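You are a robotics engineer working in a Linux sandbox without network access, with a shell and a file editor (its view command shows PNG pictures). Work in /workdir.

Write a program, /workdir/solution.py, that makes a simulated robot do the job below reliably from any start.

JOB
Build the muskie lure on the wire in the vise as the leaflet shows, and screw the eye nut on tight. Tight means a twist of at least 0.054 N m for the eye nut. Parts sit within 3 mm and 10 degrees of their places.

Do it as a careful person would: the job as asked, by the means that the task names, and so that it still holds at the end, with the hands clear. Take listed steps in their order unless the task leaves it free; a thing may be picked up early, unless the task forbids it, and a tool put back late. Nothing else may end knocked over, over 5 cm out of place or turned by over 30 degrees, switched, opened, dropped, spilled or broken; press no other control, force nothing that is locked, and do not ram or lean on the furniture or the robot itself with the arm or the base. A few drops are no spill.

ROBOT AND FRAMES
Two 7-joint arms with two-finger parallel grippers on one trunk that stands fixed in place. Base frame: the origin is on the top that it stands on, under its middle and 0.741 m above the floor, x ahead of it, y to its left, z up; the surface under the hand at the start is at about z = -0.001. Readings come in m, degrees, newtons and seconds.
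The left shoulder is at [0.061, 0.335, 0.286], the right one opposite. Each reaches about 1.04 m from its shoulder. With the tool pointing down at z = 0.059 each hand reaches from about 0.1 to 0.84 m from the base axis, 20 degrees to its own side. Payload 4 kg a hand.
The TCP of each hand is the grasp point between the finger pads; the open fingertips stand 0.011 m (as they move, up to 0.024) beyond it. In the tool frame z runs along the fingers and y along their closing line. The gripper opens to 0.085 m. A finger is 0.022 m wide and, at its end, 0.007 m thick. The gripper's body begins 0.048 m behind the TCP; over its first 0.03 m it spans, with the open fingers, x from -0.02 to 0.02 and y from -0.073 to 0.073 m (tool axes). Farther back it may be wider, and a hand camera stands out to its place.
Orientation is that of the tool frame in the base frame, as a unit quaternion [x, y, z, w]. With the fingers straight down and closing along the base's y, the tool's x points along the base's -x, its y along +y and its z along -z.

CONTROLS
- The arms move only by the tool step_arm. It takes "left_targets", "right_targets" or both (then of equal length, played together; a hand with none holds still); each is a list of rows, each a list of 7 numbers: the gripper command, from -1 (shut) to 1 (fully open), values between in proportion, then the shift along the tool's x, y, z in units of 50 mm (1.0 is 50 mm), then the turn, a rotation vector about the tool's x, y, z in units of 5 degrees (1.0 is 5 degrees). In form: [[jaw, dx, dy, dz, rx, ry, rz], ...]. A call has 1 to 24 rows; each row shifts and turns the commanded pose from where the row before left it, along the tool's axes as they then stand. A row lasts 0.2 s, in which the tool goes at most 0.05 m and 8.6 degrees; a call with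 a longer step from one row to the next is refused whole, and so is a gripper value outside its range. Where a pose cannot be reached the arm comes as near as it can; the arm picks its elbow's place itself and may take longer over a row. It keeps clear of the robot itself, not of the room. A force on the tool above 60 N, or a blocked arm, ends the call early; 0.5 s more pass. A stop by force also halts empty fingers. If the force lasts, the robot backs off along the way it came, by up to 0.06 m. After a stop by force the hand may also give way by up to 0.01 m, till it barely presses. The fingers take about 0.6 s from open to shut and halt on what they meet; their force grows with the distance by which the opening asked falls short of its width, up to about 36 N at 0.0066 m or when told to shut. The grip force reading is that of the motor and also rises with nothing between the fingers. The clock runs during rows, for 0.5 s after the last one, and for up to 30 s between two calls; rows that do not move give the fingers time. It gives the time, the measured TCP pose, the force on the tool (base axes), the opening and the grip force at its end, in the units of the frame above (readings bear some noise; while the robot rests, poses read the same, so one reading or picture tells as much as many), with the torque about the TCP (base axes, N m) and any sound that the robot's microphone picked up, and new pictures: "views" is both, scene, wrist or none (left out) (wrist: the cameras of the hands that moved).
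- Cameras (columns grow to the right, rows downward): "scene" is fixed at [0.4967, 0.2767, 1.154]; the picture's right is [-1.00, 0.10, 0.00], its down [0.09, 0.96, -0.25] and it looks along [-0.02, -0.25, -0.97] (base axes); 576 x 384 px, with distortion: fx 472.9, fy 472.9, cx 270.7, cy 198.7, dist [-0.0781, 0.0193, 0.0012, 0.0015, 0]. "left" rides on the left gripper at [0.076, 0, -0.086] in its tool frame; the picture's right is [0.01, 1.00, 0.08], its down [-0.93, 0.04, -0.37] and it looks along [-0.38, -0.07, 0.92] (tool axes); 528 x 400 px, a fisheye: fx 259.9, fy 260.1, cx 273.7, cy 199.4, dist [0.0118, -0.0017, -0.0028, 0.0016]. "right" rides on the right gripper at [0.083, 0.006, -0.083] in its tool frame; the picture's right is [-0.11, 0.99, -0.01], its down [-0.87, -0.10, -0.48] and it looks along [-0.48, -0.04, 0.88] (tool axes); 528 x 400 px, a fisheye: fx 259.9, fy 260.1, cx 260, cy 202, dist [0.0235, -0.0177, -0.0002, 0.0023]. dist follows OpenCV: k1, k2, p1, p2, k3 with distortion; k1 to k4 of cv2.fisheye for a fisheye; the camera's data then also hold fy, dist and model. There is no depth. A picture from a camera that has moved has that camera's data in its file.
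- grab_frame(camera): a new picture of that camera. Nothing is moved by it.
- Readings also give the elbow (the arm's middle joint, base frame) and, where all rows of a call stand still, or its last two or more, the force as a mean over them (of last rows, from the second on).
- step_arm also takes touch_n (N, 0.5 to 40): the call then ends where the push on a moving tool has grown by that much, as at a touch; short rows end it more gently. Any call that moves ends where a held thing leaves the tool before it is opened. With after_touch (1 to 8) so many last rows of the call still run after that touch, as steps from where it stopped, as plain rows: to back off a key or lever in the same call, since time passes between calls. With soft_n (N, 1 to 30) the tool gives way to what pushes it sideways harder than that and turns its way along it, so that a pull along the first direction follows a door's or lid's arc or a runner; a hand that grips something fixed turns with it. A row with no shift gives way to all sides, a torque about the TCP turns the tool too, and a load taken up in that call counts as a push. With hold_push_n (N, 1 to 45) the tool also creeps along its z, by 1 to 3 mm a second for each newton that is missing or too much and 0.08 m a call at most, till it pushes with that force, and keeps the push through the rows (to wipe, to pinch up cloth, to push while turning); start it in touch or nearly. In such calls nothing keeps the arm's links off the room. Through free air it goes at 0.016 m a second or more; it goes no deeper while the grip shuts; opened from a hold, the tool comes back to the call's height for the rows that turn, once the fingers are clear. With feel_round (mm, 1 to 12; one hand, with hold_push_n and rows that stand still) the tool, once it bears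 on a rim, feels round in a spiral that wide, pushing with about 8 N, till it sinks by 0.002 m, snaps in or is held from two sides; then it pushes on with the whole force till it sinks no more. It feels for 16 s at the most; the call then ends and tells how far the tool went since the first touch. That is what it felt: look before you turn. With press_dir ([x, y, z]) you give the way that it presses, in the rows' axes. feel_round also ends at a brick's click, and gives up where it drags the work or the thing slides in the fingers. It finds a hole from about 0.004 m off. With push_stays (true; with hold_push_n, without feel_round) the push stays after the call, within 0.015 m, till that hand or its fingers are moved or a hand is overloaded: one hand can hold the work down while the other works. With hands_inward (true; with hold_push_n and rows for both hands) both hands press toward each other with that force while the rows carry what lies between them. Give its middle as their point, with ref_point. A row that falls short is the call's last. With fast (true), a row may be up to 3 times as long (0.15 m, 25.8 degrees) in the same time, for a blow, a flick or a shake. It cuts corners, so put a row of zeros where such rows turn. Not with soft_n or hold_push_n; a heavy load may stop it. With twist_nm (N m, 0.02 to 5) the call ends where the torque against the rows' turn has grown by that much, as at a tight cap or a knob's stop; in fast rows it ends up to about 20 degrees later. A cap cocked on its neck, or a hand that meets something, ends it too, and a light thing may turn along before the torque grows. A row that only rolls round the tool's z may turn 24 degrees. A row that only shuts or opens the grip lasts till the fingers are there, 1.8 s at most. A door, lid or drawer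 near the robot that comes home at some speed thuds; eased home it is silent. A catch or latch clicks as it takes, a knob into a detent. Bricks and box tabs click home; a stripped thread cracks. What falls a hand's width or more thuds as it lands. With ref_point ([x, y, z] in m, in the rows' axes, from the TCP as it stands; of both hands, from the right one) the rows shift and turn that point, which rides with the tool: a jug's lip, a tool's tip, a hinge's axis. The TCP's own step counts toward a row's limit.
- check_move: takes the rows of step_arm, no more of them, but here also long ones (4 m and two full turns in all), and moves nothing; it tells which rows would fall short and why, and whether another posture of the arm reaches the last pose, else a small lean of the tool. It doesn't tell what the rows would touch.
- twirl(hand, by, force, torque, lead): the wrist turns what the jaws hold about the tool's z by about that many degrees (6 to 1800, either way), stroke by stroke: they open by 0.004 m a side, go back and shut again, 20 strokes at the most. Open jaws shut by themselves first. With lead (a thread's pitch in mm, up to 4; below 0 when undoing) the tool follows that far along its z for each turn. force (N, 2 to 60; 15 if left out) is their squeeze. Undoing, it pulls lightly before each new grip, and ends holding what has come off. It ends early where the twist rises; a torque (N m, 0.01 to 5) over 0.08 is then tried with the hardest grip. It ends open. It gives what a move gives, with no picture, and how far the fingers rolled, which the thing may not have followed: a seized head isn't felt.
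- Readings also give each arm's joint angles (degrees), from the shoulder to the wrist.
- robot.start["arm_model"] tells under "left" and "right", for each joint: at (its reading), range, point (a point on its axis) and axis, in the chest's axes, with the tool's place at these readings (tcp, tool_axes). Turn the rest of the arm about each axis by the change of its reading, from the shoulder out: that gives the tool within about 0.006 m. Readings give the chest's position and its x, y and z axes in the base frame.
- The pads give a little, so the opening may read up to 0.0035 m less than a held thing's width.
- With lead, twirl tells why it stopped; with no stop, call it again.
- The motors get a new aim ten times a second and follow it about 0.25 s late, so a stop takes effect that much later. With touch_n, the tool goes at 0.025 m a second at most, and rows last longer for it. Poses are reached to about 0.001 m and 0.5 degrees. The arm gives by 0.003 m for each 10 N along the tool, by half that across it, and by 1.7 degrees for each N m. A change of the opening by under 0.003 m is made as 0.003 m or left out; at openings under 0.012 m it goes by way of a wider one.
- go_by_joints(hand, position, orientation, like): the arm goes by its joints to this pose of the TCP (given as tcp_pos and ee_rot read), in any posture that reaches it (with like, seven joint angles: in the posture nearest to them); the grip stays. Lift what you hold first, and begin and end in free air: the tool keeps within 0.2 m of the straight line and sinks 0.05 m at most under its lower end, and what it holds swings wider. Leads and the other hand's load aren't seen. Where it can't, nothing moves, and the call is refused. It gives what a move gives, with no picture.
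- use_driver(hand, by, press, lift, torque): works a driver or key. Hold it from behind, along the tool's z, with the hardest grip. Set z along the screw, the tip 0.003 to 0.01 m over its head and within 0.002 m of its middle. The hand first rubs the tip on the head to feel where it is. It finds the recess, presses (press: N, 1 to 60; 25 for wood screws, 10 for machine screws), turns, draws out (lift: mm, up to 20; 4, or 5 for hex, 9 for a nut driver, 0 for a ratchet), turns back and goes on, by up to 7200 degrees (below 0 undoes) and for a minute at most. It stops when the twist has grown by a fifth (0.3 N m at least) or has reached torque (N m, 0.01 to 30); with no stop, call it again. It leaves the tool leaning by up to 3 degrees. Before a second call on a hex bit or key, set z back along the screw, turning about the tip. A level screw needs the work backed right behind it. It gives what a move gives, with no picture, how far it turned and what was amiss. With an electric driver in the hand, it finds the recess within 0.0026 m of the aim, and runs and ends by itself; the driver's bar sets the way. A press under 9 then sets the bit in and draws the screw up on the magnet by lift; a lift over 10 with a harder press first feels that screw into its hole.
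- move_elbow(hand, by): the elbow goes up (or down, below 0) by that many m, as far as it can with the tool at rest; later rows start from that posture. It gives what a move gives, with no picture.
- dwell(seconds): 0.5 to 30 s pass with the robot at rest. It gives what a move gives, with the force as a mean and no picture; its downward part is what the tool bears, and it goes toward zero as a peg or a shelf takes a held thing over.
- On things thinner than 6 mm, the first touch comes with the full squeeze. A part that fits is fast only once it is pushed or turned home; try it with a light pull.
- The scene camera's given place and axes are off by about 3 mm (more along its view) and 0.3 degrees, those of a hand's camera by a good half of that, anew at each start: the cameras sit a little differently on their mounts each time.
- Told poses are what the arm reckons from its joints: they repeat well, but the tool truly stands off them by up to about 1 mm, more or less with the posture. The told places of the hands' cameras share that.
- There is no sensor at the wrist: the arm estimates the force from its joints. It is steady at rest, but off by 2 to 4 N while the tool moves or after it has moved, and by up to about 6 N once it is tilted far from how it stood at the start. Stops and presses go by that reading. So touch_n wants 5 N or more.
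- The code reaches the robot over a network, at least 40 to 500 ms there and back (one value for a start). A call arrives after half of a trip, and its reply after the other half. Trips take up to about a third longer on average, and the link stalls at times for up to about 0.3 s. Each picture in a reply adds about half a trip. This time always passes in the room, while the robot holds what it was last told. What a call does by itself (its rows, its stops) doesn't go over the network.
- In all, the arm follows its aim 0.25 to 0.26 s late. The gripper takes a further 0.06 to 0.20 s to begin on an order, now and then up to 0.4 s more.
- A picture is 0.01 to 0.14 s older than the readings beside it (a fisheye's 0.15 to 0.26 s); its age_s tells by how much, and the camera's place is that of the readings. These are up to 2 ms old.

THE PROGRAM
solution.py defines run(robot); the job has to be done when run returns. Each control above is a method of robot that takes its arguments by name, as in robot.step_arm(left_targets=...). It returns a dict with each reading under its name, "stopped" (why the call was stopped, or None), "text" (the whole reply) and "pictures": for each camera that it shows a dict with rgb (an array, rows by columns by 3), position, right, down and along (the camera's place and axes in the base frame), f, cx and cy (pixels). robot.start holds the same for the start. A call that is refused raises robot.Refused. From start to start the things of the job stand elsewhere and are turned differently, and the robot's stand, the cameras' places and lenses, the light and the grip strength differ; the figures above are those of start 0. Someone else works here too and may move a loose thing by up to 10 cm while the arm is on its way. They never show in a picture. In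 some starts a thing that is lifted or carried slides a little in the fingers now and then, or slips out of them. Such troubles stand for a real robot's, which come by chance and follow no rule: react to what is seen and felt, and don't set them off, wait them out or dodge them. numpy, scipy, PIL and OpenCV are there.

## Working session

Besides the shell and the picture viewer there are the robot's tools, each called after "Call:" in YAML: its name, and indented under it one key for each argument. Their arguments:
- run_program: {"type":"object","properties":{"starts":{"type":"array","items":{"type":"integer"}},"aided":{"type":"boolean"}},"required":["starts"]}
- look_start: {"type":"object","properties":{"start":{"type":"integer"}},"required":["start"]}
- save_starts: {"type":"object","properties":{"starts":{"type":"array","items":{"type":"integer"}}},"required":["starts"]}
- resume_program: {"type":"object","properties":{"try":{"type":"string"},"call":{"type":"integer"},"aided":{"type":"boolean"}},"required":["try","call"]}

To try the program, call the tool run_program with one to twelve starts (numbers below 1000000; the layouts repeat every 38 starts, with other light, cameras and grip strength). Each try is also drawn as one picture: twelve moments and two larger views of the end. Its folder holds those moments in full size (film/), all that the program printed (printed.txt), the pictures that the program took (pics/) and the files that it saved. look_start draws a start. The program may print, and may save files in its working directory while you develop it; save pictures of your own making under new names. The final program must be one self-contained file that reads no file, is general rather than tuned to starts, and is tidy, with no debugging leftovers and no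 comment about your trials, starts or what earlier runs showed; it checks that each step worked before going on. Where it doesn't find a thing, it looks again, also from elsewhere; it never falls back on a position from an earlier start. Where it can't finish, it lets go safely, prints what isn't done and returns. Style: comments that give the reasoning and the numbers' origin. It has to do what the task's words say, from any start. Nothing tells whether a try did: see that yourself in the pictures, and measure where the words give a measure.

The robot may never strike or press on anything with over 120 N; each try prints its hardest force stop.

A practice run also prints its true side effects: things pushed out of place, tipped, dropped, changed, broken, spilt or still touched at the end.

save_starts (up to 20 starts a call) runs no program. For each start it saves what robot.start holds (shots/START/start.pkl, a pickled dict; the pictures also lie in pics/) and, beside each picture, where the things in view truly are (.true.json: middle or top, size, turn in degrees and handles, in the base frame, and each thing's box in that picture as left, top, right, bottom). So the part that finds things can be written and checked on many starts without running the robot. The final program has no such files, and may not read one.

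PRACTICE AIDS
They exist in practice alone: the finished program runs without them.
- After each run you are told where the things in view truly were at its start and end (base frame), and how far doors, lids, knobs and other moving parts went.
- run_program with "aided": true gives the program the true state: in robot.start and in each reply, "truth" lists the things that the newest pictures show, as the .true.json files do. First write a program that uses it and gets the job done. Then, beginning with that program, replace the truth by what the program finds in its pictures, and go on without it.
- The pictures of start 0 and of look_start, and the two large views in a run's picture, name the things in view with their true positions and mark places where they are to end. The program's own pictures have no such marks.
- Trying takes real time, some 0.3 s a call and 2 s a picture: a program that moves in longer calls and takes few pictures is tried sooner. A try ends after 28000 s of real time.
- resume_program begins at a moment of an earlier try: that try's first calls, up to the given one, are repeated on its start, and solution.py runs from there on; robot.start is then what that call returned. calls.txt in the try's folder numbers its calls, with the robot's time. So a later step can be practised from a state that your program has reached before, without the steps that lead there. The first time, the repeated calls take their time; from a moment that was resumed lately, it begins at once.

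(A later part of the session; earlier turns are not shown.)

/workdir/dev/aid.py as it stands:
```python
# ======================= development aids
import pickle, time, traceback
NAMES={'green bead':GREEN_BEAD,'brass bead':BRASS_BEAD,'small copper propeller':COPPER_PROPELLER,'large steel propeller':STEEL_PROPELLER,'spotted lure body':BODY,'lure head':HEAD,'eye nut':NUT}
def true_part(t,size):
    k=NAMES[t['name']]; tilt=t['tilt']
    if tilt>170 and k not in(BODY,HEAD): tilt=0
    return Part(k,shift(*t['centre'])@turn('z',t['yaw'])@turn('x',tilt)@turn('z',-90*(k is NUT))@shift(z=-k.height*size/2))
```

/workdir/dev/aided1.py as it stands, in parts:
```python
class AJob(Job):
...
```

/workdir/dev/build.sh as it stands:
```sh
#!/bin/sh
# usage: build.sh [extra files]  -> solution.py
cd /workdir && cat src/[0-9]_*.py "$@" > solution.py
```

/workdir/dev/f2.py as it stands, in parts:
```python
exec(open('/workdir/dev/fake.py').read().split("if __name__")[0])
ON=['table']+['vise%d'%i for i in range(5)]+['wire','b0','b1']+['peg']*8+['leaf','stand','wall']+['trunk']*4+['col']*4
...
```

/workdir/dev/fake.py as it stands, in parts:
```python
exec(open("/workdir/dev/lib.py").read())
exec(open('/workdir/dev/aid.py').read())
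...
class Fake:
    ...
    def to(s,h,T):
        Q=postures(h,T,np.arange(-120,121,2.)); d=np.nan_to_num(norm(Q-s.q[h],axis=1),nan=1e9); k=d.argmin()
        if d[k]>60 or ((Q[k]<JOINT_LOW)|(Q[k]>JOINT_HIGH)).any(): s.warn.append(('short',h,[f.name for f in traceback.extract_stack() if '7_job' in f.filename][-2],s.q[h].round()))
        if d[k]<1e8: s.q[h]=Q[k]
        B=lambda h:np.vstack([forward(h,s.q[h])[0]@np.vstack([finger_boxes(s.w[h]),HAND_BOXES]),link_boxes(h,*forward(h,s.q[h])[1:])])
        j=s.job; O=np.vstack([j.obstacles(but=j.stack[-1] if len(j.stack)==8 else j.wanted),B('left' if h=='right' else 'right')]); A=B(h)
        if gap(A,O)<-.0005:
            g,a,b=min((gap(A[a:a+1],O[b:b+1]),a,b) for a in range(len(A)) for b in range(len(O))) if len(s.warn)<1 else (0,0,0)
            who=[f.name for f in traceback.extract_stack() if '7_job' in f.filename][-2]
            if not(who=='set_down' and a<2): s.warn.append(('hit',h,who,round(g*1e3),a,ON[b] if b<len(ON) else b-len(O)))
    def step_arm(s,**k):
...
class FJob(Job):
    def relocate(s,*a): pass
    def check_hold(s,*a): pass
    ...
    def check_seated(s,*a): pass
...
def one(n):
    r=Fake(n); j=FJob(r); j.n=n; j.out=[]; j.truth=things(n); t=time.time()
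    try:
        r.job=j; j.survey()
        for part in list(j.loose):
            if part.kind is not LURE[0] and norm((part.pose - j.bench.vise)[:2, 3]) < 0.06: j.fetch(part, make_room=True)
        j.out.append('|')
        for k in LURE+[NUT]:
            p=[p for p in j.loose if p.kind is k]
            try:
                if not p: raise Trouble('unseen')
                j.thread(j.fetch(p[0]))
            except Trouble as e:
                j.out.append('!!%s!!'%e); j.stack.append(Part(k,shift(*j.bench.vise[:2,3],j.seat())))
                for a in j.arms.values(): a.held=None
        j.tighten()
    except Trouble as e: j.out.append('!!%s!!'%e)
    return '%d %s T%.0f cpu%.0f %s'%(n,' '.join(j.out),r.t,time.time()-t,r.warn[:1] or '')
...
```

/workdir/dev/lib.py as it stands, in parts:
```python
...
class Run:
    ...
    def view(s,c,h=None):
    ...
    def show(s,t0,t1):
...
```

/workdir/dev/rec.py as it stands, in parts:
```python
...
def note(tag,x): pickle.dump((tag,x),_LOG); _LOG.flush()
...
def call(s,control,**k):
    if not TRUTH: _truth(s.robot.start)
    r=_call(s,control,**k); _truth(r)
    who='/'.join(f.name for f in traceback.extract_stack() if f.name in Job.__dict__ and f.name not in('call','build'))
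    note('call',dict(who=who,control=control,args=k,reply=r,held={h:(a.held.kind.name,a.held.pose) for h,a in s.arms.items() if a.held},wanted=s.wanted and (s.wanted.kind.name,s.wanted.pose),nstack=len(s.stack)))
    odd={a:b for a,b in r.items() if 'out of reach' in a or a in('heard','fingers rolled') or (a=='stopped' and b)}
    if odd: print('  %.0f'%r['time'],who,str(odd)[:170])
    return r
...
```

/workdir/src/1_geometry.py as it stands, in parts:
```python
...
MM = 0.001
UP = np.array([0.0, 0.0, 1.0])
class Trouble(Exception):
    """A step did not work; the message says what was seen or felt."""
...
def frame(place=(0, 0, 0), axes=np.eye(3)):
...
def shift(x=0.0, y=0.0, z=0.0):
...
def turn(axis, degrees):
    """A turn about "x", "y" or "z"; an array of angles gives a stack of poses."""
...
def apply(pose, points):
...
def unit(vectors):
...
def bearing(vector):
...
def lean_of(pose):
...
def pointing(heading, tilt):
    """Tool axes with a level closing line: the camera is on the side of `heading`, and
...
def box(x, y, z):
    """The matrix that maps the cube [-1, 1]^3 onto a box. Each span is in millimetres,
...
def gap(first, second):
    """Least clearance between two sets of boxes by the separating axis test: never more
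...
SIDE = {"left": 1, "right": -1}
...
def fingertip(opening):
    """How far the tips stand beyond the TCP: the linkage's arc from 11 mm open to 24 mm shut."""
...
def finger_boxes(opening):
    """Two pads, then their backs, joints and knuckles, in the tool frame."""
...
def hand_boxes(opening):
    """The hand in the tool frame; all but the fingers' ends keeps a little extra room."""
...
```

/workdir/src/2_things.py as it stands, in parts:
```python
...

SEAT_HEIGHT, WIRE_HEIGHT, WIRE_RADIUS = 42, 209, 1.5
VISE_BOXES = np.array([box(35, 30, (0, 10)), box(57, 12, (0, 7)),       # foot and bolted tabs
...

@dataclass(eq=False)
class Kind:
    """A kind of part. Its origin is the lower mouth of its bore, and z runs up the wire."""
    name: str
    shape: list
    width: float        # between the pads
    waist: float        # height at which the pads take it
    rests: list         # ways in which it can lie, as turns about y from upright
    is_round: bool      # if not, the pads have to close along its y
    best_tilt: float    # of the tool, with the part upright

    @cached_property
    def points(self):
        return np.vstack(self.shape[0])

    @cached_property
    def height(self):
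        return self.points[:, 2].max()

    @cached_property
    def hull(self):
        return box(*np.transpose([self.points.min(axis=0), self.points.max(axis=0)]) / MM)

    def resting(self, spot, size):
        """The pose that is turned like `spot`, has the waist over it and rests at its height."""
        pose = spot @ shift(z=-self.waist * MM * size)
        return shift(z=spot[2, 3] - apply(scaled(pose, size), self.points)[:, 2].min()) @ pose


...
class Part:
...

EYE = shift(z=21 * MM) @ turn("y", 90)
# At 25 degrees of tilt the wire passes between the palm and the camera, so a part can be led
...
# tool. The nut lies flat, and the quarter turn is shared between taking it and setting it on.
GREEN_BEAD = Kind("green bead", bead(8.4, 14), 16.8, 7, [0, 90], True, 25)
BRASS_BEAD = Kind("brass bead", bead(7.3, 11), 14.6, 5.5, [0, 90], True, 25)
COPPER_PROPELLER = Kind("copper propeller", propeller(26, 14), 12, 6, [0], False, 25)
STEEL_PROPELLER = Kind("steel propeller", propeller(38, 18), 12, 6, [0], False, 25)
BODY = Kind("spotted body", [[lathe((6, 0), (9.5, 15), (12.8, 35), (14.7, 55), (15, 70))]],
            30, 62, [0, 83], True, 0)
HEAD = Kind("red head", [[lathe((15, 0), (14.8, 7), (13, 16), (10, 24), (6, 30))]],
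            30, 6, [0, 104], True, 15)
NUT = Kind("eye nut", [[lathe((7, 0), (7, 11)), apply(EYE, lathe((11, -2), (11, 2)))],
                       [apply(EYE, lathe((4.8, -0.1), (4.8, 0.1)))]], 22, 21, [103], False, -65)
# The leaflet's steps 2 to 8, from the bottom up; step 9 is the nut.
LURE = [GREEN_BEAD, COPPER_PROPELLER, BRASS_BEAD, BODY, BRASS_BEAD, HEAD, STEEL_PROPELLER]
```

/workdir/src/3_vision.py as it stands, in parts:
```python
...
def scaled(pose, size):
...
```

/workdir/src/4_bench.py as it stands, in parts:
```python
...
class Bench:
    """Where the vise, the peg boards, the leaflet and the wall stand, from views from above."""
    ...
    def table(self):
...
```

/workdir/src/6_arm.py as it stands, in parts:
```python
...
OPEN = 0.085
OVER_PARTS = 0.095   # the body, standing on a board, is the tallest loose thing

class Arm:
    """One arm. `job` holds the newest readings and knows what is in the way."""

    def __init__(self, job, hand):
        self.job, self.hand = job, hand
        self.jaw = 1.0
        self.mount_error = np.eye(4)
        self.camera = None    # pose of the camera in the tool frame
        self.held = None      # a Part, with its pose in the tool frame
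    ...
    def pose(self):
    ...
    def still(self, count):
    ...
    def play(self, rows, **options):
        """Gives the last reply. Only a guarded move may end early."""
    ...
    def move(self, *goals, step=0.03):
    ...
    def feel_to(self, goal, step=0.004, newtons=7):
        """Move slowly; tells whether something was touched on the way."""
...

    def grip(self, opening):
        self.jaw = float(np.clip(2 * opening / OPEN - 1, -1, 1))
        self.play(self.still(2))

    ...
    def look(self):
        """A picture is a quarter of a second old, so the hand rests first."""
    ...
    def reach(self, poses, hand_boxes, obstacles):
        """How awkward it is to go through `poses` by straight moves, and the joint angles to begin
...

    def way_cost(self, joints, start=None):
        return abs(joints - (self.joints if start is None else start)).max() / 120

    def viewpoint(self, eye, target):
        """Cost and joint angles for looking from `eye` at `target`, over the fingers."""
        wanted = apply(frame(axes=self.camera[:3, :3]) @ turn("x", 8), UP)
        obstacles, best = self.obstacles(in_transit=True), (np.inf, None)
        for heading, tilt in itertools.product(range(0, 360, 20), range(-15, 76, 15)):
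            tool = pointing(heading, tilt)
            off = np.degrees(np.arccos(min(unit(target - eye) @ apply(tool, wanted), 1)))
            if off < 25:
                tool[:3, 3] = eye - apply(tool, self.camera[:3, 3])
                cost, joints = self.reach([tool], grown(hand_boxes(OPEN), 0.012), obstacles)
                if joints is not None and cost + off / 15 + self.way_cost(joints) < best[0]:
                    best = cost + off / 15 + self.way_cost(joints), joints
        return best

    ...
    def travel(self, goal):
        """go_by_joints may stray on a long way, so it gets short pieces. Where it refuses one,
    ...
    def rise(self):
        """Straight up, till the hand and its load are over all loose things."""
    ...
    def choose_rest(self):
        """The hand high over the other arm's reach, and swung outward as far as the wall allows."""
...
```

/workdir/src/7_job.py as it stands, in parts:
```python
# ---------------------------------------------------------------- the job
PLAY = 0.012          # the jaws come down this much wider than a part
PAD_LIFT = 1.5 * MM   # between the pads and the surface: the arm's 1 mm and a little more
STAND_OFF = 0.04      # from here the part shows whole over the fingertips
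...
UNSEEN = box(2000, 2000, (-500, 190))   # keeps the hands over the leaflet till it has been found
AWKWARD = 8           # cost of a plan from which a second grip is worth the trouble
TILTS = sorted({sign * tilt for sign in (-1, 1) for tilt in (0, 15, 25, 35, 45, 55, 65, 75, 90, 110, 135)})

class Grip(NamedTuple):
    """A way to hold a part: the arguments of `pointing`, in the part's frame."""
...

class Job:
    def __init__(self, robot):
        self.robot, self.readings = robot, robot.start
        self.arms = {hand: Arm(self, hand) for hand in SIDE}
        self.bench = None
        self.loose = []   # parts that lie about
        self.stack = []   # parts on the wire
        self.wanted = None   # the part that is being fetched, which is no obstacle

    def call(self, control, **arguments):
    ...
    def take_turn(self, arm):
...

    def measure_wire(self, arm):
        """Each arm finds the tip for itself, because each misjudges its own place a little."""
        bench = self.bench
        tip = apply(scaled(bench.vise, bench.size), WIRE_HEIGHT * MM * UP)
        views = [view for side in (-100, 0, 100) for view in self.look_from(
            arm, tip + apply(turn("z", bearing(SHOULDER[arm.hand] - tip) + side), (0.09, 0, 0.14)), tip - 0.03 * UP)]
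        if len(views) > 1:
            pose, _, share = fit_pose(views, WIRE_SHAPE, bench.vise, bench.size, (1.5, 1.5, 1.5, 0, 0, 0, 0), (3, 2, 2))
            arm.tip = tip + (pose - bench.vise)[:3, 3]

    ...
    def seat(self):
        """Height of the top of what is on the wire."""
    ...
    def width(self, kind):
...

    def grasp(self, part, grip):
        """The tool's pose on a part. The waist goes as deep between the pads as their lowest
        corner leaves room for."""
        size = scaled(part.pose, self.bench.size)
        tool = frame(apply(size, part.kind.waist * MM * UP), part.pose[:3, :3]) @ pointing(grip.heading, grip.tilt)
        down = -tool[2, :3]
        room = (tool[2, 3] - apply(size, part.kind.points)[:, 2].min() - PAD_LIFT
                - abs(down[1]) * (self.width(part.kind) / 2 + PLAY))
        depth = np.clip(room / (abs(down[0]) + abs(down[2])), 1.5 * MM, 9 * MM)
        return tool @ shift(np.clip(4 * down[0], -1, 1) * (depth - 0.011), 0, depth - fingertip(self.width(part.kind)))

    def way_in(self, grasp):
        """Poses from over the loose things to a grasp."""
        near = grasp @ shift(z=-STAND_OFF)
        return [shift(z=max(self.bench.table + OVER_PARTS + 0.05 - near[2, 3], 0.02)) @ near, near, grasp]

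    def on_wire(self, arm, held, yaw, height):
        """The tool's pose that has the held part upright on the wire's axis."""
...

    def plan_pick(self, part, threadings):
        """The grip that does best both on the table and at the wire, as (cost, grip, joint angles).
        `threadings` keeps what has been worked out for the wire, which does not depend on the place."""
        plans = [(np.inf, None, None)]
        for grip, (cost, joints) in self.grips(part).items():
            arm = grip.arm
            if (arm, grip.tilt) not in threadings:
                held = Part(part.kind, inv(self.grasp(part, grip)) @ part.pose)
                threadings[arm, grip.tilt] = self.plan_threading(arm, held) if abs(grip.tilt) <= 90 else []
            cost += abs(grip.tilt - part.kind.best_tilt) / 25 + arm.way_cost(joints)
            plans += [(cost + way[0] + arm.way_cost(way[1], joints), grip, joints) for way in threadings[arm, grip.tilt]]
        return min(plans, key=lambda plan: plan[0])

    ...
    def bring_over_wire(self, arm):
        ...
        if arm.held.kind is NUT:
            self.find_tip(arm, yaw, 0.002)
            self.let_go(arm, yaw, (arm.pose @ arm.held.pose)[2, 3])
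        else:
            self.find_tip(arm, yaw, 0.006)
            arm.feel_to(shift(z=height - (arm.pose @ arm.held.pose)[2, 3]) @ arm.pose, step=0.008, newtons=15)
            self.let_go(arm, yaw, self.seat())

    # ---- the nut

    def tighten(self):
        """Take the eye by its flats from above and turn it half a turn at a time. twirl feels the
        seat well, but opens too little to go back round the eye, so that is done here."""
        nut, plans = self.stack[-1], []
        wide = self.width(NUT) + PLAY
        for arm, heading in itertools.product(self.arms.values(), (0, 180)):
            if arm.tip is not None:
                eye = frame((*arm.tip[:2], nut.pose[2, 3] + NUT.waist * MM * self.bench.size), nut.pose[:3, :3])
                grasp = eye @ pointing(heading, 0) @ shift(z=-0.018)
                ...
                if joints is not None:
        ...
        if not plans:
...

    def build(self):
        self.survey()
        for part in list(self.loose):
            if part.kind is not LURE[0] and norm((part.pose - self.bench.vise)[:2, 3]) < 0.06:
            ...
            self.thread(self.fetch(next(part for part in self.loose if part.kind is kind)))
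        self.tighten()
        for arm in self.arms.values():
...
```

```bash
cd /workdir; python - <<'E'
p='src/7_job.py'; s=open(p).read()
a=s.index("        depth = np.clip(room /"); b=s.index("    def way_in")
s=s[:a]+'''        steep = np.sqrt(abs(down[::2]) + 1e-6)   # the steeper edge can keep the wider margin
        inside, deep = np.clip(room / steep.sum() / steep, 1.5 * MM, 11 * MM)
        return tool @ shift(np.sign(down[0]) * (inside - 11 * MM), 0, deep - fingertip(self.width(part.kind)))

'''+s[b:]
s=s.replace("PAD_LIFT = 1.5 * MM   # between the pads and the surface: the arm's 1 mm and a little more","PAD_LIFT = 0.3 * MM   # over the surface; the arm's 1 mm of error then presses with 2 N at the most")
open(p,'w').write(s)
p='src/2_things.py'; s=open(p).read()
s=s.replace("EYE = shift(z=21 * MM)","EYE = shift(z=20.5 * MM)").replace("22, 21, [103]","22, 20.5, [103]").replace("42, 209, 1.5","43, 211, 1.5")
open(p,'w').write(s)
p='dev/rec.py'; s=open(p).read()
s=s.replace("nstack=len(s.stack))","nstack=len(s.stack),loose=[(p.kind.name,p.pose) for p in s.loose],stack=[(p.kind.name,p.pose) for p in s.stack],jaw={h:a.jaw for h,a in s.arms.items()},tip={h:a.tip for h,a in s.arms.items()})")
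open(p,'w').write(s)
E
cat > dev/state.py <<'E'
# usage: state.py RUN CALL -> dev/st.py with restore(job)
exec(open("/workdir/dev/lib.py").read())
R=Run(sys.argv[1]); c=dict(R.calls[int(sys.argv[2])-1]); c.pop('reply'); print(c['who'])
if 'loose' not in c:
    c['loose']=[c['wanted']]; c['stack']=[]; z=R.bench.table+.043*R.bench.size; c['tip']={h:t+.002*UP for h,t in R.info['tip'].items()}; c['jaw']={h:-1. if h in c['held'] else 0. for h in SIDE}
    for k in LURE[:c['nstack']]: c['stack'].append((k.name,frame((*R.bench.vise[:2,3],z),R.bench.vise[:3,:3]))); z+=k.height*R.bench.size
cam={h:R.err[h]@inv(R.view(R.start,h).tool)@R.view(R.start,h).told for h in SIDE}
def enc(x):
    if isinstance(x,np.ndarray): return 'np.array(%r)'%x.tolist()
    if isinstance(x,dict): return '{'+','.join('%r:%s'%(k,enc(v)) for k,v in x.items())+'}'
    if isinstance(x,(list,tuple)): return '['+','.join(map(enc,x))+']'
    return repr(x.item() if isinstance(x,np.generic) else x)
c.pop('args')
open('/workdir/dev/st.py','w').write('''ST=%s
def restore(j):
    b,err,cam,c=ST; K={k.name:k for k in LURE+[NUT]}; j.bench=Bench.__new__(Bench); j.bench.__dict__=b
    j.loose=[Part(K[n],p) for n,p in c['loose']]; j.stack=[Part(K[n],p) for n,p in c['stack']]
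    for h,a in j.arms.items():
        a.mount_error,a.camera,a.tip,a.jaw=err[h],cam[h],c['tip'][h],c['jaw'][h]; a.choose_rest()
        if h in c['held']: a.held=Part(K[c['held'][h][0]],c['held'][h][1])
    note('start',j.robot.start); note('bench',dict(bench=b,err=err,tip=c['tip']))
    return j
'''%enc([R.bench.__dict__,R.err,cam,c]))
E
cd dev; python - <<'E'
exec(open("/workdir/dev/lib.py").read())
R=Run('015_start3'); R.show(474,494)
E

```

```text
252 474.8 pick step [ 0.4058 -0.1034  0.2358] 0.0329 0.0 [-1.5, 2.6, -2.5]  
253 477.1 pick go_b [ 0.3891 -0.2398  0.1355] 0.0324 0.1 [0.0, 3.1, 0.2]  
254 478.2 pick step [ 0.3892 -0.2397  0.1361] 0.0324 0.1 [-0.2, 2.2, -0.1]  PIC
255 479.4 pick step [ 0.389  -0.2393  0.0487] 0.0324 0.0 [-2.3, 2.6, 0.5]  
256 480.4 pick step [ 0.3883 -0.2391  0.0493] 0.0324 0.0 [-1.7, 2.7, 0.5]  PIC
257 481.5 touch_down step [ 0.402  -0.2399  0.0316] 0.0324 0.1 [-0.4, 2.5, 0.8]  
258 483.1 touch_down step [ 0.4136 -0.2395  0.0177] 0.0324 0.0 [-1.2, 2.7, -1.6]  
259 484.5 pick step [ 0.4134 -0.2396  0.0179] 0.0204 27.5 [-1.2, 1.9, -1.4]  
260 486.5 pick step [ 0.4136 -0.2396  0.138 ] 0.0204 27.8 [-0.4, 3.2, -0.4]  
261 487.5 pick step [ 0.4135 -0.2396  0.1378] 0.0204 28.0 [-0.4, 3.3, -0.4]  PIC
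262 490.1 bring_over_wire go_b [ 0.5006 -0.1984  0.2329] 0.0204 28.3 [-2.9, 1.1, 1.5]  
263 492.0 bring_over_wire go_b [ 0.5003 -0.1847  0.2454] 0.0204 27.8 [-0.7, 2.2, 0.0]  
264 494.0 bring_over_wire go_b [ 0.4977 -0.175   0.2588] 0.0204 27.7 [1.2, 2.6, -1.3]  
```

```bash
cd /workdir/dev; python state.py 015_start3 257; cat > x2.py <<'E'
def run(robot):
    j=restore(AJob(robot)); a=j.arms['left']; a.jaw=-.24; part=j.wanted=j.loose[0]; g=Grip(a,180,-65)
    G=j.grasp(part,g); print(G[:3,3])
    def step(d):
        r=j.call('step_arm',left_targets=[[a.jaw,*(np.array(d)*MM@a.pose[:3,:3]/.05),0,0,0]])
        print(((a.pose-G)[:3,3]*1e3).round(1),r['left_contact_force'],r['left_opening']); return r
    a.move(shift(z=.002)@G,step=.005)
    for i in range(5): step((0,0,-1))
    step((0,0,1)); a.grip(0); step((0,0,0))
    a.held=Part(NUT,inv(a.pose)@part.pose); a.held.pose[1,3]=0; print(apply(a.held.pose,(0,0,.0205*j.bench.size))); j.loose=[]
    a.rise(); yaw,h=j.bring_over_wire(a); G=j.on_wire(a,a.held,yaw,a.tip[2]+.004); a.move(G); a.look()
    t=[t for t in j.readings['truth'] if t['name']=='eye nut'][0]; print(t)
    G=shift(.4256-t['centre'][0],-.106-t['centre'][1],.2-t['centre'][2])@a.pose; a.move(shift(z=.004)@G)
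    for i in range(16):
        if step((0,0,-1))['stopped']: break
    a.look()
E
./build.sh dev/aid.py dev/rec.py dev/aided1.py dev/st.py dev/x2.py
```

```text
fetch/pick/pick/touch_down
```

Call:
resume_program:
  try: "015_start3"
  call: 257
  aided: true

```text
start 3: the program ran to its end; ended at 523 s after 36 calls; force stops 0; side effects: mp nut is still touched; picture: runs/019_start3/film.png
truly, at the start (base frame, m): green bead middle [0.615, 0.013, -0.002], turned 113.0 degrees; small copper propeller middle [0.332, -0.219, -0.003], turned 129.0 degrees; brass bead middle [0.373, -0.167, -0.004], turned 37.0 degrees; spotted lure body middle [0.378, -0.013, 0.024], turned -119.0 degrees; brass bead middle [0.588, -0.133, 0.01], turned 11.0 degrees; lure head middle [0.477, 0.002, 0.005], turned -30.0 degrees; large steel propeller middle [0.688, -0.005, -0.003], turned 177.0 degrees; eye nut middle [0.432, -0.042, -0.004], turned 127.0 degrees; peg board middle [0.222, -0.024, 0.002], turned 5.0 degrees
truly, at the end (base frame, m): green bead middle [0.425, -0.106, 0.037], turned 68.0 degrees; small copper propeller middle [0.425, -0.106, 0.049], turned 174.0 degrees; brass bead middle [0.426, -0.106, 0.06], turned 45.0 degrees; spotted lure body middle [0.425, -0.106, 0.098], turned -117.0 degrees; brass bead middle [0.426, -0.105, 0.136], turned -18.0 degrees; lure head middle [0.426, -0.105, 0.155], turned -36.0 degrees; large steel propeller middle [0.425, -0.106, 0.175], turned 173.0 degrees; eye nut middle [0.426, -0.106, 0.2], turned 98.0 degrees; peg board middle [0.222, -0.024, 0.002], turned 5.0 degrees; peg board middle [0.599, -0.151, 0.011], turned -19.0 degrees
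[ 0.41315718 -0.23981074  0.0165651 ]
[0.1 0.4 2. ] [-1.8, 2.2, -1.6] 0.0329
[0.2 0.3 0.6] [-2.0, 1.4, -1.7] 0.0329
[ 0.   0.  -0.2] [-1.9, 1.9, 0.5] 0.0329
[ 0.  -0.1 -0.2] [-2.2, 2.4, 1.9] 0.0329
[ 0.  -0.2 -0.3] [-2.6, 2.9, 3.4] 0.0329
[ 0.  -0.1 -0.3] [-2.4, 2.6, 2.3] 0.0329
[ 0.1 -0.4  0.7] [-3.1, 3.1, 4.1] 0.0204
[-8.54487000e-03 -4.72558701e-06  2.15732919e-02]
{'name': 'eye nut', 'centre': [0.426, -0.106, 0.206], 'size': [0.021, 0.013, 0.03], 'yaw': 98.0, 'tilt': 2, 'foot_top_z': [0.191, 0.221]}
[ 0.4 -0.1  2.5] [0.9, 2.3, 0.7] 0.0204
[0.2 0.4 1.4] [-0.1, 3.6, 0.0] 0.0204
[0.2 0.4 1.4] [0.1, 3.6, 1.7] 0.0204
[0.2 0.4 1.3] [0.3, 3.4, 2.7] 0.0204
[0.2 0.4 1.3] [0.0, 3.5, 4.3] 0.0204
[0.2 0.4 1.2] [-0.4, 3.6, 6.0] 0.0204
[0.2 0.4 1.2] [-0.9, 4.1, 7.9] 0.0204
[0.2 0.4 1.1] [-1.1, 4.1, 9.5] 0.0204
[0.2 0.4 1. ] [-1.5, 4.4, 11.3] 0.0204
[0.2 0.3 1. ] [-1.8, 4.6, 13.0] 0.0204
[0.2 0.3 0.9] [-2.2, 4.9, 14.7] 0.0204
[0.4 0.3 0.2] [-2.1, 5.3, 15.5] 0.0204
[ 0.5  0.3 -0.1] [-0.6, 4.9, 15.7] 0.0204
[ 0.5  0.5 -2.8] [0.7, 4.2, 13.8] 0.0204
[ -1.1   0.1 -11.2] [-1.6, 3.2, 3.0] 0.0127
[ -1.1   0.1 -11.3] [-2.5, 3.3, 4.1] 0.0127
```

```bash
cd /workdir/dev; python - <<'E'
s=open('x2.py').read()
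s=s[:s.index("    for i in range(16)")].replace("print(((a.pose-G)[:3,3]*1e3).round(1),r['left_contact_force'],r['left_opening']); ","")+'''    T0=shift(.0002,.0004,.0014)@G
    Y=unit(a.pose[:3,1]*(1,1,0)); X=np.cross(Y,UP)
    for x,y in [(0,0),(0,4),(0,-4),(0,0),(0,3),(0,-3),(0,0),(0,2),(0,-2),(0,0),(2,0),(-2,0),(0,0),(3,0),(-3,0),(0,0),(4.5,0),(-4.5,0),(0,0)]:
        G=frame(MM*(x*X+y*Y+6*UP))@T0
        a.move(shift(z=.002)@G,step=.01); a.move(G); p0=a.pose[:3,3]; 
        for i in range(10):
            step((0,0,-1.2)); lag=a.pose[2,3]-(p0[2]-1.2*MM*(i+1))
            if lag>.002: break
        d=(a.pose-T0)[:3,3]*1e3; s=(p0-T0[:3,3])*1e3
        r=j.call('step_arm',left_targets=a.still(1),views='wrist')
        print((x,y),'from %.1f %.1f'%(s@X,s@Y),'to %.1f %.1f z %.1f'%(d@X,d@Y,d[2]),r['left_contact_force'],r['left_opening'],[(t['centre'],t['tilt']) for t in r['truth'] if t['name']=='eye nut'])
        if a.opening<.01: break
        step((0,0,6-d[2]+lag/MM))
'''
open('x2.py','w').write(s)
E
./build.sh dev/aid.py dev/rec.py dev/aided1.py dev/st.py dev/x2.py
```

```text
(no output)
```

Call:
resume_program:
  try: "015_start3"
  call: 257
  aided: true

```text
start 3: the program ran to its end; ended at 620 s after 152 calls; force stops 0; side effects: mp nut is still touched; picture: runs/020_start3/film.png
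truly, at the start (base frame, m): green bead middle [0.615, 0.013, -0.002], turned 113.0 degrees; small copper propeller middle [0.332, -0.219, -0.003], turned 129.0 degrees; brass bead middle [0.373, -0.167, -0.004], turned 37.0 degrees; spotted lure body middle [0.378, -0.013, 0.024], turned -119.0 degrees; brass bead middle [0.588, -0.133, 0.01], turned 11.0 degrees; lure head middle [0.477, 0.002, 0.005], turned -30.0 degrees; large steel propeller middle [0.688, -0.005, -0.003], turned 177.0 degrees; eye nut middle [0.432, -0.042, -0.004], turned 127.0 degrees; peg board middle [0.222, -0.024, 0.002], turned 5.0 degrees
truly, at the end (base frame, m): green bead middle [0.425, -0.106, 0.037], turned 68.0 degrees; small copper propeller middle [0.425, -0.106, 0.049], turned 174.0 degrees; brass bead middle [0.426, -0.106, 0.06], turned 45.0 degrees; spotted lure body middle [0.425, -0.106, 0.098], turned -117.0 degrees; brass bead middle [0.426, -0.105, 0.136], turned -18.0 degrees; lure head middle [0.426, -0.105, 0.155], turned -36.0 degrees; large steel propeller middle [0.425, -0.106, 0.175], turned 173.0 degrees; eye nut middle [0.426, -0.106, 0.2], turned 8.0 degrees; peg board middle [0.222, -0.024, 0.002], turned 5.0 degrees; peg board middle [0.599, -0.151, 0.011], turned -19.0 degrees
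[ 0.41315718 -0.23981074  0.0165651 ]
[-8.80908375e-03 -4.66868364e-05  2.11123077e-02]
{'name': 'eye nut', 'centre': [0.426, -0.106, 0.206], 'size': [0.021, 0.013, 0.03], 'yaw': 98.0, 'tilt': 1, 'foot_top_z': [0.191, 0.221]}
(0, 0) from 0.2 0.4 to -0.4 -0.3 z -0.7 [-0.9, -1.6, 4.9] 0.0204 [([0.426, -0.106, 0.2], 0)]
(0, 4) from -0.0 4.4 to -0.1 4.6 z 1.9 [-2.2, 4.4, 5.7] 0.0204 [([0.425, -0.101, 0.203], 1)]
(0, -4) from 0.7 -4.2 to 0.6 -4.2 z 2.0 [-2.2, 3.5, 3.6] 0.0204 [([0.427, -0.109, 0.203], 0)]
(0, 0) from 0.3 0.2 to 0.1 -0.5 z -0.0 [-0.7, 1.8, 3.7] 0.0204 [([0.426, -0.106, 0.2], 0)]
(0, 3) from -0.4 2.9 to -0.1 1.9 z 2.5 [1.4, 1.2, 4.3] 0.0204 [([0.425, -0.104, 0.202], 1)]
(0, -3) from 0.9 -3.3 to 0.6 -3.5 z 3.1 [-2.5, 4.7, 4.1] 0.0204 [([0.427, -0.109, 0.203], 1)]
(0, 0) from -0.2 0.8 to -0.2 -0.5 z 1.2 [-0.6, -0.8, 2.2] 0.0204 [([0.426, -0.106, 0.2], 0)]
(0, 2) from 0.1 2.9 to 0.0 2.9 z 3.9 [-1.6, 0.9, 3.3] 0.0204 [([0.425, -0.103, 0.203], 1)]
(0, -2) from 0.5 -2.4 to 0.8 -1.7 z 3.3 [-1.2, 4.3, 4.4] 0.0208 [([0.425, -0.107, 0.201], 5)]
(0, 0) from 0.7 0.3 to 1.6 -0.5 z 3.2 [0.3, 0.9, 3.7] 0.0208 [([0.426, -0.106, 0.2], 0)]
(2, 0) from 2.9 0.7 to 2.6 0.6 z 4.1 [-0.2, 2.4, 2.8] 0.0208 [([0.426, -0.105, 0.201], 3)]
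(-2, 0) from -2.4 -0.2 to -2.3 -0.1 z 6.2 [-0.3, 3.3, 5.1] 0.0208 [([0.421, -0.107, 0.203], 3)]
(0, 0) from -0.4 -0.3 to -0.4 -0.3 z 6.0 [-1.3, 2.3, 3.9] 0.0208 [([0.423, -0.106, 0.203], 4)]
(3, 0) from 3.0 0.0 to 3.2 0.2 z 4.2 [-2.1, 2.1, 5.5] 0.0208 [([0.426, -0.105, 0.201], 4)]
(-3, 0) from -2.8 -0.3 to -3.2 -0.2 z 6.5 [0.7, 3.8, 5.9] 0.0208 [([0.42, -0.107, 0.203], 4)]
(0, 0) from 0.6 0.0 to 0.6 0.0 z 6.4 [-3.9, 3.4, 3.0] 0.0036 [([0.426, -0.106, 0.2], 0)]
```

```bash
cd /workdir
python - <<'E'
p='src/7_job.py'; s=open(p).read()
a=s.index("TILTS = sorted"); b=s.index("class Job:")
s=s[:a]+'''TILTS = (0, 12, -12, 25, -25, 35, -35, 44, -44, 53, 60, 70)   # beyond them the hand meets the table


class Grip(NamedTuple):
    """A way to take a part: the arguments of `pointing`, and the joint angles over the part."""
    cost: float
    arm: Arm
    heading: float   # counted from the heading that is square to the part
    tilt: float
    joints: np.ndarray


class Way(NamedTuple):
    """A way onto the wire: the joint angles over it, the part's yaw and where it is let go."""
    cost: float
    joints: np.ndarray
    yaw: float
    height: float


def cheapest(plans):
    return min(plans, key=lambda plan: plan[0], default=None)


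'''+s[b:]
s=s.replace("PLAY = 0.012 ","PLAY = 0.007 ")
a=s.index("    def grasp(self, part, grip):"); b=s.index("    # ---- the nut")
s=s[:a]+'''    def points(self, part):
        return apply(scaled(part.pose, self.bench.size), part.kind.points)

    def waist(self, part):
        return apply(scaled(part.pose, self.bench.size), part.kind.waist * MM * UP)

    def grasp(self, part, heading, tilt):
        """The tool's pose on a part. The waist goes as deep between the pads as their lowest
        corner leaves room for."""
        square = part.pose[:3, 1] if part.kind.is_flat else np.cross(part.pose[:3, 2] + (0.1, 0, 0), UP)
        tool = frame(self.waist(part)) @ pointing(bearing(square) + 90 + heading, tilt)
        room = tool[2, 3] - self.points(part)[:, 2].min() - PAD_LIFT
        steep = np.sqrt(abs(tool[2, 0:3:2]) + 1e-6)   # the steeper edge can keep the wider margin
        inside, deep = np.clip(room / steep.sum() / steep, 1.5 * MM, 11 * MM)
        return tool @ shift(np.sign(tilt) * (11 * MM - inside), 0, deep - fingertip(self.width(part.kind)))

    def span(self, part, tool):
        """The opening with which the jaws pass a part."""
        return min(2 * abs((self.points(part) - self.waist(part)) @ tool[:3, 1]).max() + PLAY, OPEN)

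    def squeezed(self, part, tool):
        """The part in the tool frame once the pads have centred it and turned it to suit them,
        and by how many degrees they were askew to it."""
        line = tool[:3, 1] @ part.pose[:3, :3]
        taken = unit(line * part.kind.across)
        swing = Rotation.from_quat([*np.cross(taken, line), 1 + taken @ line]).as_matrix()
        pose = frame(apply(inv(tool), self.waist(part)) * (1, 0, 1), (inv(tool) @ part.pose)[:3, :3] @ swing)
        skew = np.degrees(np.arccos(min(norm(line * np.floor(part.kind.across)), 1)))
        return Part(part.kind, pose @ shift(z=-part.kind.waist * MM * self.bench.size)), skew

    def way_in(self, grasp):
        """Poses from over the loose things to a grasp."""
        near = grasp @ shift(z=-STAND_OFF)
        return [shift(z=max(self.bench.table + OVER_PARTS + 0.05 - near[2, 3], 0.02)) @ near, near, grasp]

    def on_wire(self, arm, held, yaw, height):
        """The tool's pose that has the held part upright on the wire's axis."""
        return shift(*arm.tip[:2], height) @ turn("z", yaw) @ inv(held.pose)

    def grips(self, part):
        """All grips with which a part can be taken and lifted."""
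        for arm in self.arms.values():
            obstacles = arm.obstacles(but=part)
            for heading, tilt in itertools.product(range(0, 360, 15), TILTS):
                grasp = self.grasp(part, heading, tilt)
                skew = self.squeezed(part, grasp)[1]
                hand = np.vstack([hand_boxes(self.span(part, grasp)), finger_boxes(self.width(part.kind))[:2]])
                cost, joints = arm.reach(self.way_in(grasp) + [shift(z=0.12) @ grasp], hand, obstacles)
                if joints is not None:
                    yield Grip(cost + skew / 6, arm, heading, tilt, joints)

    def ways(self, arm, held, but=None):
        """All ways to put a held part onto the wire. It is led down as far as the hand can go."""
        obstacles, hand = arm.obstacles(but=but), hand_boxes(self.span(held, np.eye(4)))
        # The leaflet's view from above has the propellers along the vise.
        step = 180 if held.kind in (COPPER_PROPELLER, STEEL_PROPELLER) else 15
        heights = np.minimum(self.seat() + np.array([0.002, 0.018, 0.035, 0.05, 0.09, 0.13]), arm.tip[2] - 0.008)
        for yaw in bearing(self.bench.vise[:3, 0]) + np.arange(0, 360, step):
            for height in [arm.tip[2] - 0.003] if held.kind is NUT else np.unique(heights):
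                poses = [self.on_wire(arm, held, yaw, z) for z in np.linspace(arm.tip[2] + 0.025, height, 3)]
                cost, joints = arm.reach([*poses, poses[-1] @ shift(z=-STAND_OFF)], hand, obstacles)
                if joints is not None:
                    yield Way(cost + ((height - self.seat()) / 0.04) ** 2, joints, yaw, height)
                    if cost < 3:
                        break

    def best_grip(self, part, grips, known_ways):
        """The grip that does best on the table, on the way and at the wire, or None. The ways
        at the wire depend only on how the part is turned in the hand, so they are kept."""
        plans = []
        for grip in grips:
            held, skew = self.squeezed(part, self.grasp(part, grip.heading, grip.tilt))
            tilt = bearing(held.pose[2::-2, 2] * (-1, 1))
            if skew < 20 and abs(tilt) < 95:
                key = grip.arm, round(tilt / 3), grip.heading % 180 * part.kind.is_flat
                if key not in known_ways:
                    known_ways[key] = list(self.ways(grip.arm, held, but=part))
                cost = grip.cost + abs(tilt - part.kind.best_tilt) / 25
                plans += [grip._replace(cost=cost + way.cost + 2 * way_cost(grip.joints, way.joints))
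                          for way in known_ways[key]]
        return min(plans, key=lambda grip: grip.cost + way_cost(grip.arm.joints, grip.joints) / 2, default=None)

    def free_spots(self):
        """Places with a hand's room round them, the handiest for both arms first."""
        obstacles = self.obstacles()[1:]
        spots = [shift(x, y, self.bench.table) for x in np.arange(0.2, 0.7, 0.02) for y in np.arange(-0.4, 0.41, 0.02)]
        # The parts were laid out within 0.25 m of the vise across the table, so that much is table.
        spots = [spot for spot in spots if abs((spot - self.bench.vise)[:3, 3] @ self.bench.wall[:3, 0]) < 0.2
                 and gap(spot @ box(20, 20, (0, 200))[None], obstacles) > 0.045]
        chosen = []
        for spot in sorted(spots, key=lambda spot: norm(spot[:2, 3] - (0.42, 0))):
            if all(norm(spot - other) > 0.12 for other in chosen):
                chosen.append(spot)
        return chosen[:4]

    def plan_setting_down(self, arm):
        """Where the held part is best laid for its next grip, as (cost, its pose, joint angles)."""
        held, known_ways, plans = arm.held, {}, []
        obstacles, hand = arm.obstacles(), hand_boxes(self.span(held, np.eye(4)))
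        for spot in self.free_spots():
            # Only a swing about the closing line can bring the part to a lean at which it rests.
            now = bearing(held.pose[2::-2, 2] * (-1, 1))
            tilts = {(now + sign * lean + 180) % 360 - 180 for lean in held.kind.rests for sign in (-1, 1)}
            for tilt in (tilt for tilt in tilts if min(TILTS) - 3 < tilt < max(TILTS) + 3):
                onward = None
                for heading in range(0, 360, 30):
                    there = Part(held.kind, pointing(heading, tilt) @ held.pose)
                    there.pose[:3, 3] += spot[:3, 3] - (*self.waist(there)[:2], self.points(there)[:, 2].min())
                    tool = there.pose @ inv(held.pose)
                    cost, joints = arm.reach([shift(z=0.13) @ tool, *self.way_in(shift(z=2 * MM) @ tool)], hand, obstacles)
                    if joints is not None:
                        if onward is None or held.kind.is_flat or lean_of(there.pose) > 5:
                            onward = self.best_grip(there, self.grips(there), known_ways) or [100 + lean_of(there.pose)]
                        plans.append((2 * onward[0] + cost + way_cost(arm.joints, joints), there, joints))
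            if plans and cheapest(plans)[0] < 2 * AWKWARD:
                break
        return cheapest(plans)

    # ---- picking and threading

    def pick(self, part, grip):
        arm, grasp = grip.arm, self.grasp(part, grip.heading, grip.tilt)
        self.take_turn(arm)
        arm.grip(self.span(part, grasp))
        arm.travel(grip.joints)
        views = [arm.look()]
        self.relocate(views, part)
        arm.move(self.way_in(self.grasp(part, grip.heading, grip.tilt))[1])
        views.append(arm.look())
        self.relocate(views, part)
        grasp = self.grasp(part, grip.heading, grip.tilt)
        arm.move(grasp @ shift(z=-0.018), step=0.012)
        if arm.feel_to(shift(z=1.5 * MM) @ grasp):
            raise Trouble("the hand met something on its way down")
        arm.ease_to(grasp)
        arm.grip(0)
        arm.held = self.squeezed(part, arm.pose)[0]
        self.check_width(arm)
        self.loose.remove(part)
        arm.rise()
        self.check_hold(arm)

    def set_down(self, arm):
        plan = self.plan_setting_down(arm)
        if plan is None:
            raise Trouble(f"there is no place to lay the {arm.held.kind.name} down")
        _, part, joints = plan
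        arm.travel(joints)
        down = part.pose @ inv(arm.held.pose)
        arm.move(shift(z=0.008) @ down, step=0.02)
        arm.ease_to(shift(z=-0.005) @ down)
        arm.grip(self.span(part, down))
        arm.held = None
        self.loose.append(part)
        arm.move(*self.way_in(shift(z=MM) @ arm.pose)[::-1], step=0.015)

    def fetch(self, part, choosy):
        """Take a part up, and give the arm and its way onto the wire. If no way is good enough,
        the part is laid down where it can be taken better, and None is given."""
        grips = list(self.grips(part))
        if not grips:
            raise Trouble(f"no arm can take the {part.kind.name}")
        grip = self.best_grip(part, grips, {})
        direct = grip and grip.cost < choosy
        grip = grip if direct else min(grips, key=lambda grip: grip.cost + abs(grip.tilt - 50 * (lean_of(part.pose) > 135)) / 25)
        self.pick(part, grip)
        ways = self.ways(grip.arm, grip.arm.held) if direct else []
        way = min(ways, key=lambda way: way.cost + 2 * way_cost(grip.arm.joints, way.joints), default=None)
        if way:
            return grip.arm, way
        self.set_down(grip.arm)

    def check_width(self, arm):
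        if abs(arm.opening - self.width(arm.held.kind)) > 0.0035:
            raise Trouble(f"the jaws read {arm.opening / MM:.0f} mm, which is not the {arm.held.kind.name}")

    def find_tip(self, arm, yaw):
        """Lower the held part till the tip is inside it. If it lands on its rim, try round about in
        steps of the countersink's reach. The nut sinks only 2 mm, which is about what heights may
        be off, so it is first set on its rim to compare with."""
        nut = arm.held.kind is NUT
        tries = [(0, 4)] * nut + [(0, 0), (2.3, 0), (-2.3, 0), (0, 0), (0, 2.3), (0, -2.3), (4.5, 0), (-4.5, 0)]
        before = -np.inf
        for aside in MM * np.array(tries):
            self.check_hold(arm)
            offset = shift(*apply(turn("z", bearing(arm.pose[:3, 1]) + 90), (*aside, 0)))
            arm.move(offset @ self.on_wire(arm, arm.held, yaw, arm.tip[2] + 0.006), step=0.01)
            arm.move(offset @ self.on_wire(arm, arm.held, yaw, arm.tip[2] + 0.003))
            landed = arm.ease_to(offset @ self.on_wire(arm, arm.held, yaw, arm.tip[2] - 0.007))
            self.check_width(arm)
            if landed and arm.pose[2, 3] < before - 1.2 * MM if nut else not landed:
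                return
            before = arm.pose[2, 3]
            arm.move(shift(z=0.012) @ arm.pose)
        raise Trouble(f"the {arm.held.kind.name} does not go onto the wire")

    def thread(self, arm, way):
        arm.travel(way.joints)
        self.find_tip(arm, way.yaw)
        kind, height = arm.held.kind, (arm.pose @ arm.held.pose)[2, 3]
        if kind is not NUT:
            arm.feel_to(shift(z=way.height - height) @ arm.pose, step=0.008, newtons=12)
        part = Part(kind, shift(*arm.tip[:2], height if kind is NUT else self.seat()) @ turn("z", way.yaw))
        arm.grip(self.span(part, arm.pose))
        arm.held = None
        arm.move(arm.pose @ shift(z=-STAND_OFF), step=0.015)
        self.check_seated(arm, part)
        self.stack.append(part)
        arm.move(shift(z=max(arm.tip[2] + 0.05 - arm.pose[2, 3], 0)) @ arm.pose)

'''+s[b:]
a=s.index("        for part in list(self.loose):"); b=s.index("        self.tighten()")
s=s[:a]+'''        self.make_room()
        for kind in LURE + [NUT]:
            self.put_on(kind)
'''+s[b:]
s=s.replace('''    def build(self):''','''    def make_room(self):
        """Parts that lie right by the wire would be shut in by the lure, so they are moved first."""
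        for part in list(self.loose):
            near = norm(self.points(part)[:, :2] - self.bench.vise[:2, 3], axis=1).min() < 0.04
            if near and part.kind is not LURE[0]:
                self.fetch(part, choosy=0)

    def put_on(self, kind):
        for attempt in range(4):
            found = self.fetch(next(part for part in self.loose if part.kind is kind), AWKWARD * 2 ** attempt)
            if found:
                return self.thread(*found)
        raise Trouble(f"the {kind.name} is not on the wire")

    def build(self):''')
s=s.replace("        self.wanted = None   # the part that is being fetched, which is no obstacle\n","")
s=s.replace("wide = self.width(NUT) + PLAY","wide = self.width(NUT) + PLAY + 0.004").replace("AWKWARD = 8 ","AWKWARD = 10")
open(p,'w').write(s)

p='src/6_arm.py'; s=open(p).read()
s=s.replace('''    def way_cost(self, joints, start=None):
        return abs(joints - (self.joints if start is None else start)).max() / 120

''','').replace("self.way_cost(joints)","way_cost(self.joints, joints)")
s=s.replace('''class Arm:''','''def way_cost(start, goal):
    return abs(goal - start).max() / 120


class Arm:''')
s=s.replace('''    def grip(self, opening):''','''    def ease_to(self, goal):
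        """Sink in tiny steps; tells whether the hand landed on something. The arm gives half a
        millimetre to a newton and its readings show that, so 2 mm of lag is a touch of 4 N, finer
        than the force estimate and too light to shift a part in the fingers."""
        start = self.pose[2, 3]
        rows = self.rows([goal], step=1.3 * MM)
        for done, row in enumerate(rows, 1):
            self.play([row])
            lag = self.pose[2, 3] - start - (goal[2, 3] - start) * done / len(rows)
            if lag > 2 * MM:
                self.move(shift(z=lag) @ self.pose)
                return True
        return False

    def grip(self, opening):''')
open(p,'w').write(s)

p='src/2_things.py'; s=open(p).read()
a=s.index("\n    def resting"); b=s.index("\n\n@dataclass(eq=False)\nclass Part")
s=s[:a]+'''
    @cached_property
    def is_flat(self):
        return self.across != ROUND
'''+s[b:]
s=s.replace("    is_round: bool      # if not, the pads have to close along its y\n","    across: tuple       # how much of a closing line along its x, y and z is left once the pads squeeze\n")
s=s.replace("True, 25)","ROUND, 25)").replace("False, 25)","(0.4, 1, 0), 25)").replace("True, 0)","ROUND, 0)").replace("True, 15)","ROUND, 15)").replace("False, -65)","(0, 1, 0.9), -65)")
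s=s.replace("EYE = shift","ROUND = (1, 1, 0)\nEYE = shift")
open(p,'w').write(s)

p='dev/fake.py'; s=open(p).read()
a=s.index("    def plan_pick"); b=s.index("    def measure_wire")
s=s[:a]+'''    wanted=None
    def pick(s,part,g):
        s.wanted=part; k=s.squeezed(part,s.grasp(part,g.heading,g.tilt))[1]
        s.out.append('%s:%s%d%s(%.0f)'%(part.kind.name[:3],g.arm.hand[0].upper(),g.tilt,'k%.0f'%k if k>3 else '',g.cost)); Job.pick(s,part,g)
    def set_down(s,*a): s.out[-1]+='>'; s.robot.quiet=1; Job.set_down(s,*a); s.robot.quiet=0
    def thread(s,arm,way):
        s.out[-1]+='f%.0f'%((way.height-s.seat())*1e3) if way.height-s.seat()>.04 else ''; Job.thread(s,arm,way)
'''+s[b:]
a=s.index("        for part in list(j.loose):"); b=s.index("        j.out.append('|')")
s=s[:a]+"        try: j.make_room()\n        except Trouble as e: j.out.append('!!%s!!'%e)\n"+s[b:]
s=s.replace("j.thread(j.fetch(p[0]))","j.put_on(k)").replace("if not(who=='set_down' and a<2):","if not getattr(s,'quiet',0):")
open(p,'w').write(s)
E
cd dev; timeout 575 python fake.py $(seq 0 18)
```

```text
0 views 3+5 lr t137 red:L60(5)> | !!no arm can take the green bead!! !!no arm can take the copper propeller!! bra:L60(3) spo:R-44(3) bra:L25(2) red:L53k10(8) ste:R0(4) !!no arm can take the eye nut!! T571 cpu26 
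1 views 4+4 lr t161 | !!no arm can take the green bead!! !!no arm can take the copper propeller!! !!no arm can take the brass bead!! spo:L25(3) !!no arm can take the brass bead!! red:R25(3) ste:R0(3) !!no arm can take the eye nut!! T423 cpu14 
2 views 4+4 lr t146 | !!no arm can take the green bead!! !!no arm can take the copper propeller!! bra:L44(4) spo:L44(4) bra:R25(3) !!no arm can take the red head!! !!no arm can take the steel propeller!! !!no arm can take the eye nut!! T441 cpu20 [('hit', 'right', 'tighten', -1, 15, 'trunk')]
3 views 4+4 lr t131 | gre:R44(4) cop:L53(6) !!no arm can take the brass bead!! spo:R0(2) !!no arm can take the brass bead!! red:R12(2) ste:L25(2) !!no arm can take the eye nut!! T515 cpu20 
4 views 0+8 lr t171 | gre:R60(4) !!the left arm finds no free way!! cop:L-44k75(15)> !!no arm can take the copper propeller!! !!no arm can take the brass bead!! spo:L0(3) !!no arm can take the brass bead!! !!no arm can take the red head!! ste:L12(3) !!no arm can take the eye nut!! T425 cpu31 
5 views 4+4 lr t140 | gre:L60(8) !!no arm can take the copper propeller!! bra:L44(4) spo:L53(3) bra:R25(2) !!no arm can take the red head!! !!no arm can take the steel propeller!! !!no arm can take the eye nut!! T474 cpu23 
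6 views 3+4 lr t133 | !!no arm can take the green bead!! !!no arm can take the copper propeller!! !!no arm can take the brass bead!! spo:R-44(3) !!no arm can take the brass bead!! !!no arm can take the red head!! ste:L12(3) !!no arm can take the eye nut!! T378 cpu12 
7 views 2+6 lr t154 | !!no arm can take the green bead!! !!no arm can take the copper propeller!! bra:R-12(7)> bra:R53(4) spo:R53(3) !!no arm can take the brass bead!! red:R12(3) ste:L12(5) !!no arm can take the eye nut!! T523 cpu27 
8 views 4+4 lr t154 | !!no arm can take the green bead!! !!no arm can take the copper propeller!! !!no arm can take the brass bead!! spo:L0(3) !!no arm can take the brass bead!! !!no arm can take the red head!! !!no arm can take the steel propeller!! !!no arm can take the eye nut!! T339 cpu14 
9 views 5+3 lr t144 | !!no arm can take the green bead!! !!no arm can take the copper propeller!! bra:L53(4) spo:L-44(3) bra:L25(3) red:L-35(4) !!no arm can take the steel propeller!! !!no arm can take the eye nut!! T472 cpu32 
10 views 2+6 lr t149 | gre:R53(4) cop:R-35(9) !!no arm can take the brass bead!! spo:R-12(3) !!no arm can take the brass bead!! red:L12(2) ste:R60k60(18)> !!no arm can take the steel propeller!! !!no arm can take the eye nut!! T534 cpu33 
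11 views 3+3 lr t125 cop:L60(3)> | !!no arm can take the green bead!! !!no arm can take the copper propeller!! !!no arm can take the brass bead!! spo:R-44(3) !!no arm can take the brass bead!! red:L35(3) !!no arm can take the steel propeller!! !!no arm can take the eye nut!! T411 cpu17 
12 views 3+4 lr t141 | gre:L60(3) cop:R0(0)> !!no arm can take the copper propeller!! !!no arm can take the brass bead!! spo:L0(2) !!no arm can take the brass bead!! !!no arm can take the red head!! ste:L0(3) !!no arm can take the eye nut!! T487 cpu46 [('hit', 'right', 'tighten', -3, 15, 'trunk')]
13 views 5+3 lr t145 | !!no arm can take the green bead!! !!no arm can take the copper propeller!! !!no arm can take the brass bead!! spo:R0(3) !!no arm can take the brass bead!! red:L-35k4(7) !!no arm can take the steel propeller!! !!no arm can take the eye nut!! T399 cpu16 
14 views 5+3 lr t141 | gre:R44(5)f50 cop:L44(6) bra:L44(4) spo:R-12(3) bra:R25(2) red:L25(3) ste:L25(2) !!no arm can take the eye nut!! T654 cpu28 
15 views 7+0 lr t108 | gre:L35(5)f50 !!no arm can take the copper propeller!! !!unseen!! spo:L0(3) !!unseen!! !!no arm can take the red head!! !!no arm can take the steel propeller!! !!no arm can take the eye nut!! T345 cpu13 
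16 views 3+5 lr t139 | !!unseen!! cop:L35(7)f50 !!no arm can take the brass bead!! spo:R0(2) !!no arm can take the brass bead!! red:L35(2) ste:L12(2) !!no arm can take the eye nut!! T460 cpu15 
17 views 7+1 lr t166 | !!no arm can take the green bead!! !!no arm can take the copper propeller!! !!no arm can take the brass bead!! spo:L-25(4) !!no arm can take the brass bead!! !!no arm can take the red head!! !!no arm can take the steel propeller!! !!no arm can take the eye nut!! T338 cpu18 
18 views 5+3 lr t147 !!no arm can take the brass bead!! | gre:L53(4) cop:R12(2)> !!no arm can take the copper propeller!! !!no arm can take the brass bead!! spo:R0(2) !!no arm can take the brass bead!! red:R25(2) ste:R25(3) !!no arm can take the eye nut!! T494 cpu58 
```

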